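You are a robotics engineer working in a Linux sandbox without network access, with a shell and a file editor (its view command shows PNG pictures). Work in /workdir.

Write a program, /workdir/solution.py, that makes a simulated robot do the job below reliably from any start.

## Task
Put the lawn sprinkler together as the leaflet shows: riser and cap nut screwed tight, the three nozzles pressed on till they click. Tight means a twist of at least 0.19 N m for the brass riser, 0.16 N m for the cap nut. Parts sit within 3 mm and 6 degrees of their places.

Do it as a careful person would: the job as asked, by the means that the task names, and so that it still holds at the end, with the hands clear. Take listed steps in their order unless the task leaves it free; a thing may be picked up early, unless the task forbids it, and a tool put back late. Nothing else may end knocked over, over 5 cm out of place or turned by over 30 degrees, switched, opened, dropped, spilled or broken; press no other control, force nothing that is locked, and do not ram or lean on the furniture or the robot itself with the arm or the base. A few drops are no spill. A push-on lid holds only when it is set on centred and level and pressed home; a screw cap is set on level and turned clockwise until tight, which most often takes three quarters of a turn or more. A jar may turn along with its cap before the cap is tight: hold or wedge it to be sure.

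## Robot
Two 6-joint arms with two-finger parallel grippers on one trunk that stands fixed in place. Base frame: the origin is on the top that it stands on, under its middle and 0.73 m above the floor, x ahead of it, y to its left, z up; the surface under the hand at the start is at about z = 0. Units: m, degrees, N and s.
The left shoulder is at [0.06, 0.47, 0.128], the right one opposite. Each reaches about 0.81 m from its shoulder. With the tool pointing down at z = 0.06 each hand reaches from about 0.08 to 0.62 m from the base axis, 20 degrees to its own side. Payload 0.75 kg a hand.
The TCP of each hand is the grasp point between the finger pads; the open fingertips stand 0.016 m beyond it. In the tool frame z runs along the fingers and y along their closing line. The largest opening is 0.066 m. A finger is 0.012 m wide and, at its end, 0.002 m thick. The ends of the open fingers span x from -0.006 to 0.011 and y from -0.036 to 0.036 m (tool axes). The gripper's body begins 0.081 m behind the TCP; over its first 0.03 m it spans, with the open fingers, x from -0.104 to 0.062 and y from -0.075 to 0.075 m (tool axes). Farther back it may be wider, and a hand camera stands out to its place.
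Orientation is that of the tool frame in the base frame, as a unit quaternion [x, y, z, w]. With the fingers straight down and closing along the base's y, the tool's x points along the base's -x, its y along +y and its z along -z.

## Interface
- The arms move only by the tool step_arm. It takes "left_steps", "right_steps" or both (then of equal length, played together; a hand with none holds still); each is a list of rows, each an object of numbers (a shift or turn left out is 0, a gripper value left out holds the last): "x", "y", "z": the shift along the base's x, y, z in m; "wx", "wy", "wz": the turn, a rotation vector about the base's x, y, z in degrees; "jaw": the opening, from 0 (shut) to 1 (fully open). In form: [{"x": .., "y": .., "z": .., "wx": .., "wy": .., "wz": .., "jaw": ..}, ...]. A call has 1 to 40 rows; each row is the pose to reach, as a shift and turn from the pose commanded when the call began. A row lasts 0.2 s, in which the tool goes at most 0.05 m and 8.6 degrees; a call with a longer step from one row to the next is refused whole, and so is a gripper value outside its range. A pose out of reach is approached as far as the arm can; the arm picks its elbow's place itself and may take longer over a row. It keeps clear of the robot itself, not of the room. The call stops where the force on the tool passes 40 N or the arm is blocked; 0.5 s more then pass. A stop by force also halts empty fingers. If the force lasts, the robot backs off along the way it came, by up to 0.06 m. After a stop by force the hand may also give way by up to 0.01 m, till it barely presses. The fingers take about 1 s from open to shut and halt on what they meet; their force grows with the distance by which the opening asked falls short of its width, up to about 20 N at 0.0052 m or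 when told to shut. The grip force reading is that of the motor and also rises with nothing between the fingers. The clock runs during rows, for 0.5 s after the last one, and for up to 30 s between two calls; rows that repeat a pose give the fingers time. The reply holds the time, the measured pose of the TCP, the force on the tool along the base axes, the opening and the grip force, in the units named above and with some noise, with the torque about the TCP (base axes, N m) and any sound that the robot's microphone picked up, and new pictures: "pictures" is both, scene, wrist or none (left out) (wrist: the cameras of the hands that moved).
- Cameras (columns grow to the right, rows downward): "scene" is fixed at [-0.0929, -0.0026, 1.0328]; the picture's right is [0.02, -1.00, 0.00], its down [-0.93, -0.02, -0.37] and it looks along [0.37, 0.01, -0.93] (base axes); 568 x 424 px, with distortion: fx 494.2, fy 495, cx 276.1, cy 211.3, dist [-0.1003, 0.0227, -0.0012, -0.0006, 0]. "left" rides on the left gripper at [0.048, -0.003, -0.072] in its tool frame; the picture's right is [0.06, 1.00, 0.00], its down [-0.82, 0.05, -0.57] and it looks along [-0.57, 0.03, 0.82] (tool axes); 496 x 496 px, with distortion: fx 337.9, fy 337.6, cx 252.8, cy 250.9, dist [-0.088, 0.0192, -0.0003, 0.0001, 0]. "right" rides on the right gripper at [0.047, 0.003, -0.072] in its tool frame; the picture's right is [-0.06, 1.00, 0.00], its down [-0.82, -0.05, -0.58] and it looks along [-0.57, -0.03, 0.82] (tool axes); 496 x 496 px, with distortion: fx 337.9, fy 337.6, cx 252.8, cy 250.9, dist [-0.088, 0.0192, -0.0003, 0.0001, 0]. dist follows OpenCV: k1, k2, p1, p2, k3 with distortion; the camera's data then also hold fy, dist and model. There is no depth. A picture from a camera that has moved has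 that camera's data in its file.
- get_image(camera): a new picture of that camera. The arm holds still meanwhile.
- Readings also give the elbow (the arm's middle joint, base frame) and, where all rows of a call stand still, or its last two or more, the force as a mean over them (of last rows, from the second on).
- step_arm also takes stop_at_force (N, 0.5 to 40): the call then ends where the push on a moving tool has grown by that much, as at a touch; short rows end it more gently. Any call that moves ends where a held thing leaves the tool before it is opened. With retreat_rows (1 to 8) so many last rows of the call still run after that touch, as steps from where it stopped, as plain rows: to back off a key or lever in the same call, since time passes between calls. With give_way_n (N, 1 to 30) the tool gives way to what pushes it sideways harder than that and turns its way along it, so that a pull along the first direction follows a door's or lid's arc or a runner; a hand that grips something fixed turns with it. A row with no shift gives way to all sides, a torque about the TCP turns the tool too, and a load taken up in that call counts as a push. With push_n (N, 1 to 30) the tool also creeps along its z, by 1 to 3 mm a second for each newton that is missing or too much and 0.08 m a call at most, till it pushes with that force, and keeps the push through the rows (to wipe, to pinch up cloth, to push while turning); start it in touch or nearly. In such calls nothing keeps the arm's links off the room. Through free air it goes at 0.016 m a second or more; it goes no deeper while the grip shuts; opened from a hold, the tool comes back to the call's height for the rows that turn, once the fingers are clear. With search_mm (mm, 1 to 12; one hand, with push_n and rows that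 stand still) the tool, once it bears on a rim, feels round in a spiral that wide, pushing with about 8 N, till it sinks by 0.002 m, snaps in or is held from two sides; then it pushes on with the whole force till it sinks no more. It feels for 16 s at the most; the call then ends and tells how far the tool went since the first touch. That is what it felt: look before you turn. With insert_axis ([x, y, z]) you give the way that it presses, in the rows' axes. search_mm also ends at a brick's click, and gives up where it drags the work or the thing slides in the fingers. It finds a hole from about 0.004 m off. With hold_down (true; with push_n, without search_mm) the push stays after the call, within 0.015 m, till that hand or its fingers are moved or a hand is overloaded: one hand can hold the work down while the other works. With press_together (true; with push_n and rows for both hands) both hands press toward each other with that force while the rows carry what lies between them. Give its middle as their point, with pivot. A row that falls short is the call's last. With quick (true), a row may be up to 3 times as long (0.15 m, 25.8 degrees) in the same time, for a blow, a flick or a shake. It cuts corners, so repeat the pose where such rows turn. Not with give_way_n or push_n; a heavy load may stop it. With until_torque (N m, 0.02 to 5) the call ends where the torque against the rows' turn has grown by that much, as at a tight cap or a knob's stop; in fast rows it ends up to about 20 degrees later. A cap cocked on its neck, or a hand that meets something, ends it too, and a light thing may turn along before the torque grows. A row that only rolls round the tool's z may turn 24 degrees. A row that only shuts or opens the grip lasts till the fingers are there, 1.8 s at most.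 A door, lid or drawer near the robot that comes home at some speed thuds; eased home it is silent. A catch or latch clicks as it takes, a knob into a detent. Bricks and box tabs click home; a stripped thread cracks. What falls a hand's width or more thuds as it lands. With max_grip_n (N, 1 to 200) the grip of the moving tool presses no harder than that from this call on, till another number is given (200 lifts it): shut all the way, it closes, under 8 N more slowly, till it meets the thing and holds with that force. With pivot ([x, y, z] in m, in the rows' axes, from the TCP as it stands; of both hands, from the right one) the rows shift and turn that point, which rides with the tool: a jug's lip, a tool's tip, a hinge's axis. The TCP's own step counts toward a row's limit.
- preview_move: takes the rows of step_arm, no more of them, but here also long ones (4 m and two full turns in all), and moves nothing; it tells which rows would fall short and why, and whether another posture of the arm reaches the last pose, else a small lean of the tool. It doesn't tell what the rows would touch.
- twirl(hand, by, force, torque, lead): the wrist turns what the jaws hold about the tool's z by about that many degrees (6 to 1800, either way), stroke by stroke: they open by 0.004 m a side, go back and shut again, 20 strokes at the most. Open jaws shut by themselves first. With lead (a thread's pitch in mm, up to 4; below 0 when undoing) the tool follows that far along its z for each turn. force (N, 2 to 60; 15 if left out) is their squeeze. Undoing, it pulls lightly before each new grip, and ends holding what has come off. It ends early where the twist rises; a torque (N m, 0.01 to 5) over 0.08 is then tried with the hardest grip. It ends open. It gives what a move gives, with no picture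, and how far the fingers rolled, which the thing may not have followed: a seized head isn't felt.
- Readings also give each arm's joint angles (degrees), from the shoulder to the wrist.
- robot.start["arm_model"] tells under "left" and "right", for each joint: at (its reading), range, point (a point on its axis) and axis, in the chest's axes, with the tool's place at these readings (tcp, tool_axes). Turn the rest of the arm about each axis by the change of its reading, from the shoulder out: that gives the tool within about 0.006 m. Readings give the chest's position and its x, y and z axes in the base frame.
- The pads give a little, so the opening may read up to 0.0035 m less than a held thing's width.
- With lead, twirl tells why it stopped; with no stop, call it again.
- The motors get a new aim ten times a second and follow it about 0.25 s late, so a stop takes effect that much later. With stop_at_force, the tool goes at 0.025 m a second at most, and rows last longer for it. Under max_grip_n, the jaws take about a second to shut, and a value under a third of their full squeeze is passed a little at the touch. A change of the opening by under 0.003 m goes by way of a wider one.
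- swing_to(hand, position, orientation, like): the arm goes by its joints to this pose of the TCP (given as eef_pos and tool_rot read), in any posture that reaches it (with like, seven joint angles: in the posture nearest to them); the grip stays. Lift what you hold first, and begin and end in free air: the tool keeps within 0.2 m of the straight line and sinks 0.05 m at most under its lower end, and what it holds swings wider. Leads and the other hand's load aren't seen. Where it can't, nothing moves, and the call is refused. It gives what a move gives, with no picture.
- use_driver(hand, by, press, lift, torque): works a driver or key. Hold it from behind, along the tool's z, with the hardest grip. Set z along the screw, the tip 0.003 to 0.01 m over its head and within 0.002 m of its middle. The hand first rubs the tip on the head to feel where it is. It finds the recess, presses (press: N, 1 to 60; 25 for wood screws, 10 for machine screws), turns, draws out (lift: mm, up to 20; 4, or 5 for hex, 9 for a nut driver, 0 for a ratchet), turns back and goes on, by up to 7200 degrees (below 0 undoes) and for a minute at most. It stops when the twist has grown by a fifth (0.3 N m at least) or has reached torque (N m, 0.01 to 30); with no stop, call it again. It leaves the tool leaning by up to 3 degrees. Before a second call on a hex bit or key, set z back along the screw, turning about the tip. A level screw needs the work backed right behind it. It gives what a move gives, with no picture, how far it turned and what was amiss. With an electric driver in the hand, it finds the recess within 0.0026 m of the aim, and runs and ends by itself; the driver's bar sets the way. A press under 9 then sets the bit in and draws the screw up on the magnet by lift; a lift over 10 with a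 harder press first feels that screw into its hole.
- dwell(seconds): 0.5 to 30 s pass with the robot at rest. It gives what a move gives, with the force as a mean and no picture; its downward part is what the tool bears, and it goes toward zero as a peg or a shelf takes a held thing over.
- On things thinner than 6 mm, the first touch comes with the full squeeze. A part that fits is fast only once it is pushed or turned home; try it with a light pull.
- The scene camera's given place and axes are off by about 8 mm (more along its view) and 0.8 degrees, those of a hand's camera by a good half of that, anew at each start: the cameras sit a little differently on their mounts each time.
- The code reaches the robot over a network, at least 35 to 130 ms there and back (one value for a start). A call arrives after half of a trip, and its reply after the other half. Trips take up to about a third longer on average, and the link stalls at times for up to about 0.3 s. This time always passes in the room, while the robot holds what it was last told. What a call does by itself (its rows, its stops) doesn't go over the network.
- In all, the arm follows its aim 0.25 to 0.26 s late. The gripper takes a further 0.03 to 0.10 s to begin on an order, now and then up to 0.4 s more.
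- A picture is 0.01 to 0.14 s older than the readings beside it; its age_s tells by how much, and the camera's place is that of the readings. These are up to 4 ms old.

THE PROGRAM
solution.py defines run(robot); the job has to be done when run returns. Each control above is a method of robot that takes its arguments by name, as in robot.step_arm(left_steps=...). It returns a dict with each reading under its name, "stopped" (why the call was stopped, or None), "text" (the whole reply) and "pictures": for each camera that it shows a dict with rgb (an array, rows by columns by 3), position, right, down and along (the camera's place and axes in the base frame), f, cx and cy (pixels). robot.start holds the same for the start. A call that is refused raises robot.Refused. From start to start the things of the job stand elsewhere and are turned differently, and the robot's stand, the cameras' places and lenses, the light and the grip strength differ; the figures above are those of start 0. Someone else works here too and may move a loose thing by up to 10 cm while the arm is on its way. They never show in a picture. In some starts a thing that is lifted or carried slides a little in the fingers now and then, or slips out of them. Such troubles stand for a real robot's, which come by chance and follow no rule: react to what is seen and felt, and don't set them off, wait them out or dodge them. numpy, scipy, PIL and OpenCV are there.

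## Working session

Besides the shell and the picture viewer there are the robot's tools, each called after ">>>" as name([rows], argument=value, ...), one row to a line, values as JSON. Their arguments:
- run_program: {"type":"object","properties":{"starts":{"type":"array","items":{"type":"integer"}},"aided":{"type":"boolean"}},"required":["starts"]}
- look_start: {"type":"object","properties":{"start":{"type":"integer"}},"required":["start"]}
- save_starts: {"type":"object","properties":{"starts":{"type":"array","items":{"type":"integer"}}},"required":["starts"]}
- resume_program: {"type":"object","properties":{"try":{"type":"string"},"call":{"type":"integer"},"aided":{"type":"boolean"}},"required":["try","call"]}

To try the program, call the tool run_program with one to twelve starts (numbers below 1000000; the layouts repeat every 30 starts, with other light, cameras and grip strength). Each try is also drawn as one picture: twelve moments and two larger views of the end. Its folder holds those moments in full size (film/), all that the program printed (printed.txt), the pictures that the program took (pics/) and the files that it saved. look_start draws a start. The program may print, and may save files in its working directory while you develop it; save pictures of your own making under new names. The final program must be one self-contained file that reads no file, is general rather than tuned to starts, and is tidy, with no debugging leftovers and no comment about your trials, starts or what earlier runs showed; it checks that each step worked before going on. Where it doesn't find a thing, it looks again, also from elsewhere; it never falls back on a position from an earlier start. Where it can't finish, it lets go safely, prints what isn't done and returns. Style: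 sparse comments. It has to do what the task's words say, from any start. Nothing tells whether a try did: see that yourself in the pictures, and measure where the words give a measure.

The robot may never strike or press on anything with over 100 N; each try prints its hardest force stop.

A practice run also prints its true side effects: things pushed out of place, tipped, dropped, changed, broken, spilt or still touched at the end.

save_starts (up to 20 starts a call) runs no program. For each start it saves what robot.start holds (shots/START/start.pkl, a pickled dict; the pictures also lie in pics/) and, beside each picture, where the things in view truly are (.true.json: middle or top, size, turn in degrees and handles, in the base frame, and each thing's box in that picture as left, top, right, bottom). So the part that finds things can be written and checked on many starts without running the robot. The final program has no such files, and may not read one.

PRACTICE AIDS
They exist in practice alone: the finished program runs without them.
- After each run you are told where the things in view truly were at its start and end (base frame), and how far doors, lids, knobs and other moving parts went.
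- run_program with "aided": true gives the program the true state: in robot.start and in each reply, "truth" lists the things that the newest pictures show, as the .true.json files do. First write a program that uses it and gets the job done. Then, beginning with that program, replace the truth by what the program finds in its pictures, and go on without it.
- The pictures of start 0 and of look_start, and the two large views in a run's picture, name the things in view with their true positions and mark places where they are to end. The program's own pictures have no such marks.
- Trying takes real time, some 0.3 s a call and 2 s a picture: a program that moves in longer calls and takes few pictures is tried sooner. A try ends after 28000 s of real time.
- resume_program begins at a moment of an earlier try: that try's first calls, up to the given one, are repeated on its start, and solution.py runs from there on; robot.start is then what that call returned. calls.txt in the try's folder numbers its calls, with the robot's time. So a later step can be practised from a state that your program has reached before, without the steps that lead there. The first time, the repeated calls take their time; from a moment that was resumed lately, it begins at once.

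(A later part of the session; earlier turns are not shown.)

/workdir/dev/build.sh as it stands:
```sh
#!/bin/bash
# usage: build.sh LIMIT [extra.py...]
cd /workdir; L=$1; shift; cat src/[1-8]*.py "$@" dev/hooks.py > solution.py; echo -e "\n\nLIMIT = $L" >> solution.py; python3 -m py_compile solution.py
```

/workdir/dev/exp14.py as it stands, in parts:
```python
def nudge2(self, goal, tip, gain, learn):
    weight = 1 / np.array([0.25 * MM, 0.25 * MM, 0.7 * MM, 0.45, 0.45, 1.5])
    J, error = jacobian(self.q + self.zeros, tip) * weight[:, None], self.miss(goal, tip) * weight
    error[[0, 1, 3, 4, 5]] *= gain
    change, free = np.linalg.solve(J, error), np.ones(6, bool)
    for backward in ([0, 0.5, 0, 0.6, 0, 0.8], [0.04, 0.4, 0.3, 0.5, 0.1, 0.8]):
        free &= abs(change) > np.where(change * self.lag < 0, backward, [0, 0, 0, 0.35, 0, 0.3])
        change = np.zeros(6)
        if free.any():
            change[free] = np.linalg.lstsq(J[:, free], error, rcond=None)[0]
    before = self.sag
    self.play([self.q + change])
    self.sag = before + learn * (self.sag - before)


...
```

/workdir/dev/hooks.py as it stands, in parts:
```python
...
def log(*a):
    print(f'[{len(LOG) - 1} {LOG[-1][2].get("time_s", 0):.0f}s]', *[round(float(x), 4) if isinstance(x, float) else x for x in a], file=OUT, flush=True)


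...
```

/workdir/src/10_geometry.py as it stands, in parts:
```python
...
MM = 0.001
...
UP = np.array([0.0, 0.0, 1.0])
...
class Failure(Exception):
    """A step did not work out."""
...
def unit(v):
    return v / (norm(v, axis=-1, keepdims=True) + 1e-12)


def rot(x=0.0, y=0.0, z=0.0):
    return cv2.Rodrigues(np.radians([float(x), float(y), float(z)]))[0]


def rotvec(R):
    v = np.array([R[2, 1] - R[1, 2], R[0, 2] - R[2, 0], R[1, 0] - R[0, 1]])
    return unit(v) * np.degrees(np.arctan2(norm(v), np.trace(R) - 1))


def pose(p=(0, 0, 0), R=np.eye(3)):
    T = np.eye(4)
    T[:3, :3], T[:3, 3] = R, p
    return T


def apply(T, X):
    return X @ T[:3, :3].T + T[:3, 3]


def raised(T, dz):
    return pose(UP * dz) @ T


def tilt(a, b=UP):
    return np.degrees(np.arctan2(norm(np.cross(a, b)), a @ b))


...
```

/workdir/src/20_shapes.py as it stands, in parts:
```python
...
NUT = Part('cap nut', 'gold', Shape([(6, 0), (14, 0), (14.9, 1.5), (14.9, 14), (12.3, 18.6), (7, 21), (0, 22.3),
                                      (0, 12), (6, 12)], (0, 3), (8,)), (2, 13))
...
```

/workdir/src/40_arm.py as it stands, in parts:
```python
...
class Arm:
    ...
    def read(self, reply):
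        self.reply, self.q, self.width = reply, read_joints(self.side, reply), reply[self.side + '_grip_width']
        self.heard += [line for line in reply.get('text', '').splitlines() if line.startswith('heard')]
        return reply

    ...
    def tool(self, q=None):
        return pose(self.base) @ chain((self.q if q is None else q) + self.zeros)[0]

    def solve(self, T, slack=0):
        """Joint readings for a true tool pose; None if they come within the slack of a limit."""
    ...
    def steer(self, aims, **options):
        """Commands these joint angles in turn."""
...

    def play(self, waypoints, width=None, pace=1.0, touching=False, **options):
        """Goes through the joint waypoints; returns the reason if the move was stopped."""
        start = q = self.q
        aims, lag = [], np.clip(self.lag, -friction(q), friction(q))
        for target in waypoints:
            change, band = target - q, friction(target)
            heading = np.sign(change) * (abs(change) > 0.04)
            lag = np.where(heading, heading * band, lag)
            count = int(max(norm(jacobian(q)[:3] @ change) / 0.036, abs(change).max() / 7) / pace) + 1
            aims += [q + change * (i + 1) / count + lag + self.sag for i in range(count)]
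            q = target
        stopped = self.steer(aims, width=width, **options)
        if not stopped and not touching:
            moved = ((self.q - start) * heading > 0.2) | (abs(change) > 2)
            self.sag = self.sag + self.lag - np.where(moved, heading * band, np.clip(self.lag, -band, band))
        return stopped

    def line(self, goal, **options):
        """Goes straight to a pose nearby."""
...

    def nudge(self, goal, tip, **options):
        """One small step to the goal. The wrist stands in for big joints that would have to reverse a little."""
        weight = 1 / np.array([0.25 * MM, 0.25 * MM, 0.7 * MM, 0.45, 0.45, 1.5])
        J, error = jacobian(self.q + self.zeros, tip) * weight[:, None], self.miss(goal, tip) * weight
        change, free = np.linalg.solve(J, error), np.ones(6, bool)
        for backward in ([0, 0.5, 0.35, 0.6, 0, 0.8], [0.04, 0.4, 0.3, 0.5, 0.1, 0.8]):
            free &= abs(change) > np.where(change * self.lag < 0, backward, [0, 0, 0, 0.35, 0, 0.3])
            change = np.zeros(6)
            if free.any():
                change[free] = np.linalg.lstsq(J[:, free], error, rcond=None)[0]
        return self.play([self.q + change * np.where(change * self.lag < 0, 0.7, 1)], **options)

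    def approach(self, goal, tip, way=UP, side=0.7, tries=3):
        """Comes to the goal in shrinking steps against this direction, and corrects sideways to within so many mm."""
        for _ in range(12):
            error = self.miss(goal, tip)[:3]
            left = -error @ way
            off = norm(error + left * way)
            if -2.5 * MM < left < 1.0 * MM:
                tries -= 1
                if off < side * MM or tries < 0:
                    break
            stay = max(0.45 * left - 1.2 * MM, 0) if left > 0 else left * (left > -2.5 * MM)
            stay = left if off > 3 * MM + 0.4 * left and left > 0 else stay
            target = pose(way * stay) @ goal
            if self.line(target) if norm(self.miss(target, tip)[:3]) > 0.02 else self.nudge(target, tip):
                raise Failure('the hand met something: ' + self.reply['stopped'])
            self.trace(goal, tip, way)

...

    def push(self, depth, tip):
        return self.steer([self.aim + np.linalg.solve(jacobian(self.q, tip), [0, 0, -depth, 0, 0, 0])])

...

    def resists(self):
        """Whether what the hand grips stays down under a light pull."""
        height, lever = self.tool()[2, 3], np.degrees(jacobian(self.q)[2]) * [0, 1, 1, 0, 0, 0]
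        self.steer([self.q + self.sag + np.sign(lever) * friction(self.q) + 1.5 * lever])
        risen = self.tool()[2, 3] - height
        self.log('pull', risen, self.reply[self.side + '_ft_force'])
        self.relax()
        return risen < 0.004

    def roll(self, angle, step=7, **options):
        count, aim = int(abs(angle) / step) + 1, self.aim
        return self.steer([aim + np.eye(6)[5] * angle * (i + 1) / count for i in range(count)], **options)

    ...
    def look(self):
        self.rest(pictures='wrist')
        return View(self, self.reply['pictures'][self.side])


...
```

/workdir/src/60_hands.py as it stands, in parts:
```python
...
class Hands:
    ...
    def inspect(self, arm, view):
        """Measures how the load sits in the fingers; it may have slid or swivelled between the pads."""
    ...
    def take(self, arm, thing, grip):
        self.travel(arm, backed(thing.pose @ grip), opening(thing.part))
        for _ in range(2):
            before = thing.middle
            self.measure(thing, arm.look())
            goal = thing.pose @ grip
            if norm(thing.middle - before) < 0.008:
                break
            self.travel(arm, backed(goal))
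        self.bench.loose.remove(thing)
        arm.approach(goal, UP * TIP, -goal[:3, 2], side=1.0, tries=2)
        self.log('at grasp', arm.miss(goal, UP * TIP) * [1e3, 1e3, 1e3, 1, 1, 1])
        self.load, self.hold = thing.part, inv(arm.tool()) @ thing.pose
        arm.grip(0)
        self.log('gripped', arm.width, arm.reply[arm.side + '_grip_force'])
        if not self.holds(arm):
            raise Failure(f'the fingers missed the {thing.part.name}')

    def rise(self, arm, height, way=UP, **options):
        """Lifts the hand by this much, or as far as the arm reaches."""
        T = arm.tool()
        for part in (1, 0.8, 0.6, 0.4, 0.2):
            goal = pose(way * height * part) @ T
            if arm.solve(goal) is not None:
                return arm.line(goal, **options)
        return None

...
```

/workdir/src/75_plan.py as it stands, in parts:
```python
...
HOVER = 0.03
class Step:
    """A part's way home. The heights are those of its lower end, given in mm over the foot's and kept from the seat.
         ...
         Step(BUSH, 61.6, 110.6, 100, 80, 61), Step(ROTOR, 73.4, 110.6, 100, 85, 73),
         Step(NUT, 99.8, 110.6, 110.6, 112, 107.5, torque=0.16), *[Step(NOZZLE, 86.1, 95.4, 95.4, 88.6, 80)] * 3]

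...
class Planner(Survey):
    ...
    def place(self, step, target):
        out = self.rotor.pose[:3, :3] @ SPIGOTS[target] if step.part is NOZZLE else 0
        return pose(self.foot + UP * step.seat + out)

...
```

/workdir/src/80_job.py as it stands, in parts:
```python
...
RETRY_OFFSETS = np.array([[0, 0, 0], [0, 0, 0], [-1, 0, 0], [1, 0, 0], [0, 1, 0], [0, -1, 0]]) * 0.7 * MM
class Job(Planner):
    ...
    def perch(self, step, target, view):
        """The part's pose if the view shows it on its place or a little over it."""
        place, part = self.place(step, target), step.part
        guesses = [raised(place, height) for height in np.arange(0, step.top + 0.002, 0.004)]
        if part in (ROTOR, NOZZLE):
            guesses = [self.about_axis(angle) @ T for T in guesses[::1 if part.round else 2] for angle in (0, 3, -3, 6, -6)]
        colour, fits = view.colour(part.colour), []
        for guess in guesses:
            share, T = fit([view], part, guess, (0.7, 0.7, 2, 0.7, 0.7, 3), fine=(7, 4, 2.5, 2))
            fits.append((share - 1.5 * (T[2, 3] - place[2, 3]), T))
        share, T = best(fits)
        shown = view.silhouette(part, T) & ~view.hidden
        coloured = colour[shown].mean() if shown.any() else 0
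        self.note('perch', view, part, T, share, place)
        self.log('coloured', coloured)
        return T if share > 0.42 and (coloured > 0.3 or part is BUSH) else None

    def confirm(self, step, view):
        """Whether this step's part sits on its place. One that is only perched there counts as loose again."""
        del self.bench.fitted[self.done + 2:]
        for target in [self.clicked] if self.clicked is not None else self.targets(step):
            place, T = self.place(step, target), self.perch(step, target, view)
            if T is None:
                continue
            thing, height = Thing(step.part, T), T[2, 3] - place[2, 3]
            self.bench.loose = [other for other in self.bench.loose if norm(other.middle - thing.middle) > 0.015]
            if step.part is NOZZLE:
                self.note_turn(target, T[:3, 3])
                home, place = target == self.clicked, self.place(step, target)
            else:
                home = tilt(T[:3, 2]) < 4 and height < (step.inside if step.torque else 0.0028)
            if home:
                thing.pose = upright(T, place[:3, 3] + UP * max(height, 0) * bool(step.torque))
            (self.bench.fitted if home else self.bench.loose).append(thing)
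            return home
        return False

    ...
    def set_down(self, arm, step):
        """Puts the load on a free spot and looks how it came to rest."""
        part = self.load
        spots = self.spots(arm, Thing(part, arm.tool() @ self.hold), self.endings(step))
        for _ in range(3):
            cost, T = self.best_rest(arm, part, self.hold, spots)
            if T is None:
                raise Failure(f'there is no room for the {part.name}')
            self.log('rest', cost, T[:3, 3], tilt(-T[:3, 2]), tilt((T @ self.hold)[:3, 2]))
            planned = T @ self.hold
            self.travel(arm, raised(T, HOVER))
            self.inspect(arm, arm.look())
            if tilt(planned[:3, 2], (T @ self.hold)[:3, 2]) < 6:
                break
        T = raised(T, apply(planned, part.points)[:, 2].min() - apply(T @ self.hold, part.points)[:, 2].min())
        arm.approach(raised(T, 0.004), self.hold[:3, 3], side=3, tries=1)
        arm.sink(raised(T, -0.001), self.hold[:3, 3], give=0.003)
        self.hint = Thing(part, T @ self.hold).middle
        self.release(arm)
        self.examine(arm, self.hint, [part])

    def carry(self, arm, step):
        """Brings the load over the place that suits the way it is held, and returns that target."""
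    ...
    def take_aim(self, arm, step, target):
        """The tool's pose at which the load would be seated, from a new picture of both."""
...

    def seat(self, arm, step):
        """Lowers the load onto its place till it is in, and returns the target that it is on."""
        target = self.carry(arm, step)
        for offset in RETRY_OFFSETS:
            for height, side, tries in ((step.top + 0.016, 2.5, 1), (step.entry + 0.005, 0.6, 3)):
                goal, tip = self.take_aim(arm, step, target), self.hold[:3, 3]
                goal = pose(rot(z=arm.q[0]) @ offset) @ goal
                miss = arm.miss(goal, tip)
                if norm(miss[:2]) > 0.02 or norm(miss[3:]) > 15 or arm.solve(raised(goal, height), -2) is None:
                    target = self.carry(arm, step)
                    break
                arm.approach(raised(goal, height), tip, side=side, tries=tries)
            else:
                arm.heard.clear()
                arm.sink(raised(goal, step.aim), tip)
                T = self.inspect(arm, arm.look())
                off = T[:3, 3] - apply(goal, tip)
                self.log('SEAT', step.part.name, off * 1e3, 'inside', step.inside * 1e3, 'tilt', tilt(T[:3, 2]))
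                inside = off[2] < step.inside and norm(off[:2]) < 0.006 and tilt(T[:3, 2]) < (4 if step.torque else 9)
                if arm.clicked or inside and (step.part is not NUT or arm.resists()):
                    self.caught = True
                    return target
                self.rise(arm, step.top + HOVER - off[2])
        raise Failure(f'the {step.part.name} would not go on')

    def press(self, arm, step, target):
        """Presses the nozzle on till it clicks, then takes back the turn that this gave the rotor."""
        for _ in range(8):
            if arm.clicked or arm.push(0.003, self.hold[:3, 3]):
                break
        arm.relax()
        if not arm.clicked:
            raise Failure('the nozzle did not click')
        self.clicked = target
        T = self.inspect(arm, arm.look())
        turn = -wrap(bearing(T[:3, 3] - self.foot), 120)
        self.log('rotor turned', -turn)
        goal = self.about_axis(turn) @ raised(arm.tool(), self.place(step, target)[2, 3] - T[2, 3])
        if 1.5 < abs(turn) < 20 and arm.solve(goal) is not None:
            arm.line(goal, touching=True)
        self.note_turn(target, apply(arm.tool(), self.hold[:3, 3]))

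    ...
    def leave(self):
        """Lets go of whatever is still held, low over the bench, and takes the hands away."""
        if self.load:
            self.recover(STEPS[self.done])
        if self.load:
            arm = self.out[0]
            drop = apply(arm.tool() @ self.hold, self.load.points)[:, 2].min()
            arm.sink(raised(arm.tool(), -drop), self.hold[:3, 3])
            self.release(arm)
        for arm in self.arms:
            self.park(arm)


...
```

```bash
cd /workdir && python3 - <<'EOF'
import re
def sub(f, a, b):
    s = open(f).read(); assert s.count(a) == 1, (f, a, s.count(a)); open(f, 'w').write(s.replace(a, b))
sub('src/10_geometry.py', '''    v = np.array([R[2, 1] - R[1, 2], R[0, 2] - R[2, 0], R[1, 0] - R[0, 1]])
    return unit(v) * np.degrees(np.arctan2(norm(v), np.trace(R) - 1))
''', '''    return np.degrees(cv2.Rodrigues(R)[0].ravel())
''')
A = 'src/40_arm.py'
sub(A, '''    def play(self, waypoints, width=None, pace=1.0, touching=False, **options):
        """Goes through the joint waypoints; returns the reason if the move was stopped."""''',
'''    def play(self, waypoints, width=None, learning=1.0):
        """Goes through the joint waypoints; returns the reason if the move was stopped.

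        learning: the share of the error at the end that is put down to sag; none where the hand may touch something.
        """''')
sub(A, "abs(change).max() / 7) / pace) + 1", "abs(change).max() / 7)) + 1")
sub(A, '''        stopped = self.steer(aims, width=width, **options)
        if not stopped and not touching:
            moved = ((self.q - start) * heading > 0.2) | (abs(change) > 2)
            self.sag = self.sag + self.lag - np.where(moved, heading * band, np.clip(self.lag, -band, band))
''', '''        stopped = self.steer(aims, width=width)
        if not stopped:
            moved = ((self.q - start) * heading > 0.2) | (abs(change) > 2)
            self.sag = self.sag + learning * (self.lag - np.where(moved, heading * band, np.clip(self.lag, -band, band)))
''')
sub(A, "def nudge(self, goal, tip, **options):", "def nudge(self, goal, tip, learning=0.4):")
sub(A, "([0, 0.5, 0.35, 0.6, 0, 0.8], [0.04", "([0, 0.5, 0, 0.6, 0, 0.8], [0.04")
sub(A, "return self.play([self.q + change * np.where(change * self.lag < 0, 0.7, 1)], **options)", "return self.play([self.q + change], learning=learning)")
s = open(A).read()
a, b = s.index('    def approach('), s.index('    def push(')
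s = s[:a] + '''    def approach(self, goal, tip, way=UP, side=0.001):
        """Comes to the goal in shrinking steps against this direction, correcting sideways on the way."""
        tries = 2
        for _ in range(12):
            error = self.miss(goal, tip)[:3]
            left = -error @ way
            off = norm(error + left * way)
            if -0.003 < left < 0.0012:
                tries -= 1
                if off < side or tries < 0:
                    break
            stay = max(0.45 * left - 0.0012, 0) if left > 0 else left * (left > -0.003)
            stay = left if off > 0.003 + 0.4 * left and left > 0 else stay
            target = pose(way * stay) @ goal
            if self.line(target) if norm(self.miss(target, tip)[:3]) > 0.02 else self.nudge(target, tip):
                raise Failure('the hand met something: ' + self.reply['stopped'])
            self.trace(goal, tip, way)

    def sink(self, goal, tip, free, give=0.005):
        """Goes steadily down to the goal. Below the free height over it, ends where the hand stays so far behind."""
        behind = 0
        for _ in range(40):
            above = -self.miss(goal, tip)[2]
            if above < 0.7 * MM or behind > give:
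                break
            asked = min(0.004, above + 0.5 * MM) + behind
            clear = above - asked > free
            if self.nudge(raised(goal, above - asked), tip, learning=0.3 * clear):
                break
            behind = 0 if clear else max(0, asked - above - self.miss(goal, tip)[2])
            self.trace(goal, tip, UP)

''' + s[b:]
a, b = s.index('    def resists('), s.index('    def roll(')
s = s[:a] + s[b:]
open(A, 'w').write(s)
sub('src/60_hands.py', "-goal[:3, 2], side=1.0, tries=2)", "-goal[:3, 2])")
sub('src/60_hands.py', "def rise(self, arm, height, way=UP, **options):", "def rise(self, arm, height, way=UP):")
sub('src/60_hands.py', "return arm.line(goal, **options)", "return arm.line(goal)")
sub('src/75_plan.py', "Step(NUT, 99.8, 110.6, 110.6, 112, 107.5", "Step(NUT, 99.8, 110.6, 110.6, 110, 107.5")
J = 'src/80_job.py'
sub(J, '''        arm.approach(raised(T, 0.004), self.hold[:3, 3], side=3, tries=1)
        arm.sink(raised(T, -0.001), self.hold[:3, 3], give=0.003)
''', '''        arm.approach(raised(T, 0.008), self.hold[:3, 3], side=0.003)
        arm.sink(raised(T, -0.001), self.hold[:3, 3], 0.003, give=0.003)
''')
s = open(J).read()
a, b = s.index('    def seat('), s.index('    def press(')
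s = s[:a] + '''    def line_up(self, arm, step, target):
        """Brings the load close over its place. Returns the target and the tool's pose at which it would be seated."""
        for _ in range(6):
            goal, tip = self.take_aim(arm, step, target), self.hold[:3, 3]
            over = raised(goal, step.top + 0.017)
            miss = arm.miss(over, tip)
            if norm(miss[:2]) < 0.003 and abs(miss[2]) < 0.005 and norm(miss[3:5]) < 2.5:
                return target, goal
            if norm(miss[:2]) > 0.02 or norm(miss[3:]) > 15 or arm.solve(over, -2) is None:
                target = self.carry(arm, step)
            else:
                arm.approach(over, tip, side=0.0025)
        raise Failure(f'the {step.part.name} could not be lined up')

    def seat(self, arm, step):
        """Lowers the load onto its place till it is in, and returns the target that it is on."""
        target = self.carry(arm, step)
        for attempt, offset in enumerate(RETRY_OFFSETS):
            target, goal = self.line_up(arm, step, target)
            goal, tip = pose(rot(z=arm.q[0]) @ offset) @ goal, self.hold[:3, 3]
            arm.heard.clear()
            arm.sink(raised(goal, step.aim), tip, step.entry - step.aim)
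            T = self.inspect(arm, arm.look())
            off = T[:3, 3] - apply(goal, tip)
            self.log('SEAT', step.part.name, off * 1e3, 'inside', step.inside * 1e3, 'tilt', tilt(T[:3, 2]))
            low = off[2] < step.inside + attempt * 0.3 * MM
            if arm.clicked or low and norm(off[:2]) < 0.006 and tilt(T[:3, 2]) < (4 if step.torque else 9):
                self.caught = True
                return target
            self.rise(arm, step.top + HOVER - off[2])
        raise Failure(f'the {step.part.name} would not go on')

''' + s[b:]
open(J, 'w').write(s)
sub(J, "arm.line(goal, touching=True)", "arm.line(goal, learning=0)")
sub(J, "arm.sink(raised(arm.tool(), -drop), self.hold[:3, 3])", "arm.sink(raised(arm.tool(), -drop), self.hold[:3, 3], drop)")
sub(J, "return T if share > 0.42 and", "return T if share > (0.55 if step.torque else 0.42) and")
sub(J, "(step.inside if step.torque else 0.0028)", "(step.inside + 0.002 if step.torque else 0.0035)")
EOF
grep -n "touching\|tries=\|pace" src/*.py; dev/build.sh 2600
```

```text
src/20_shapes.py:20:        reach = np.linspace(0, 1, 40)[1:, None] ** 1.5 * np.hypot(2 * self.radius, self.height)
src/30_vision.py:266:            points.append(a + (b - a) * np.linspace(0.1, 0.9, count)[:, None])
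src/50_bench.py:27:    body = [[x, y, -81] for x in (-25, 0, 23) for y in np.linspace(-75, 75, 7)]
src/50_bench.py:108:                       for q in np.linspace(a, b, count))
src/70_survey.py:92:                between = point + ray * np.linspace(0.1, 1, 12)[:, None]
```

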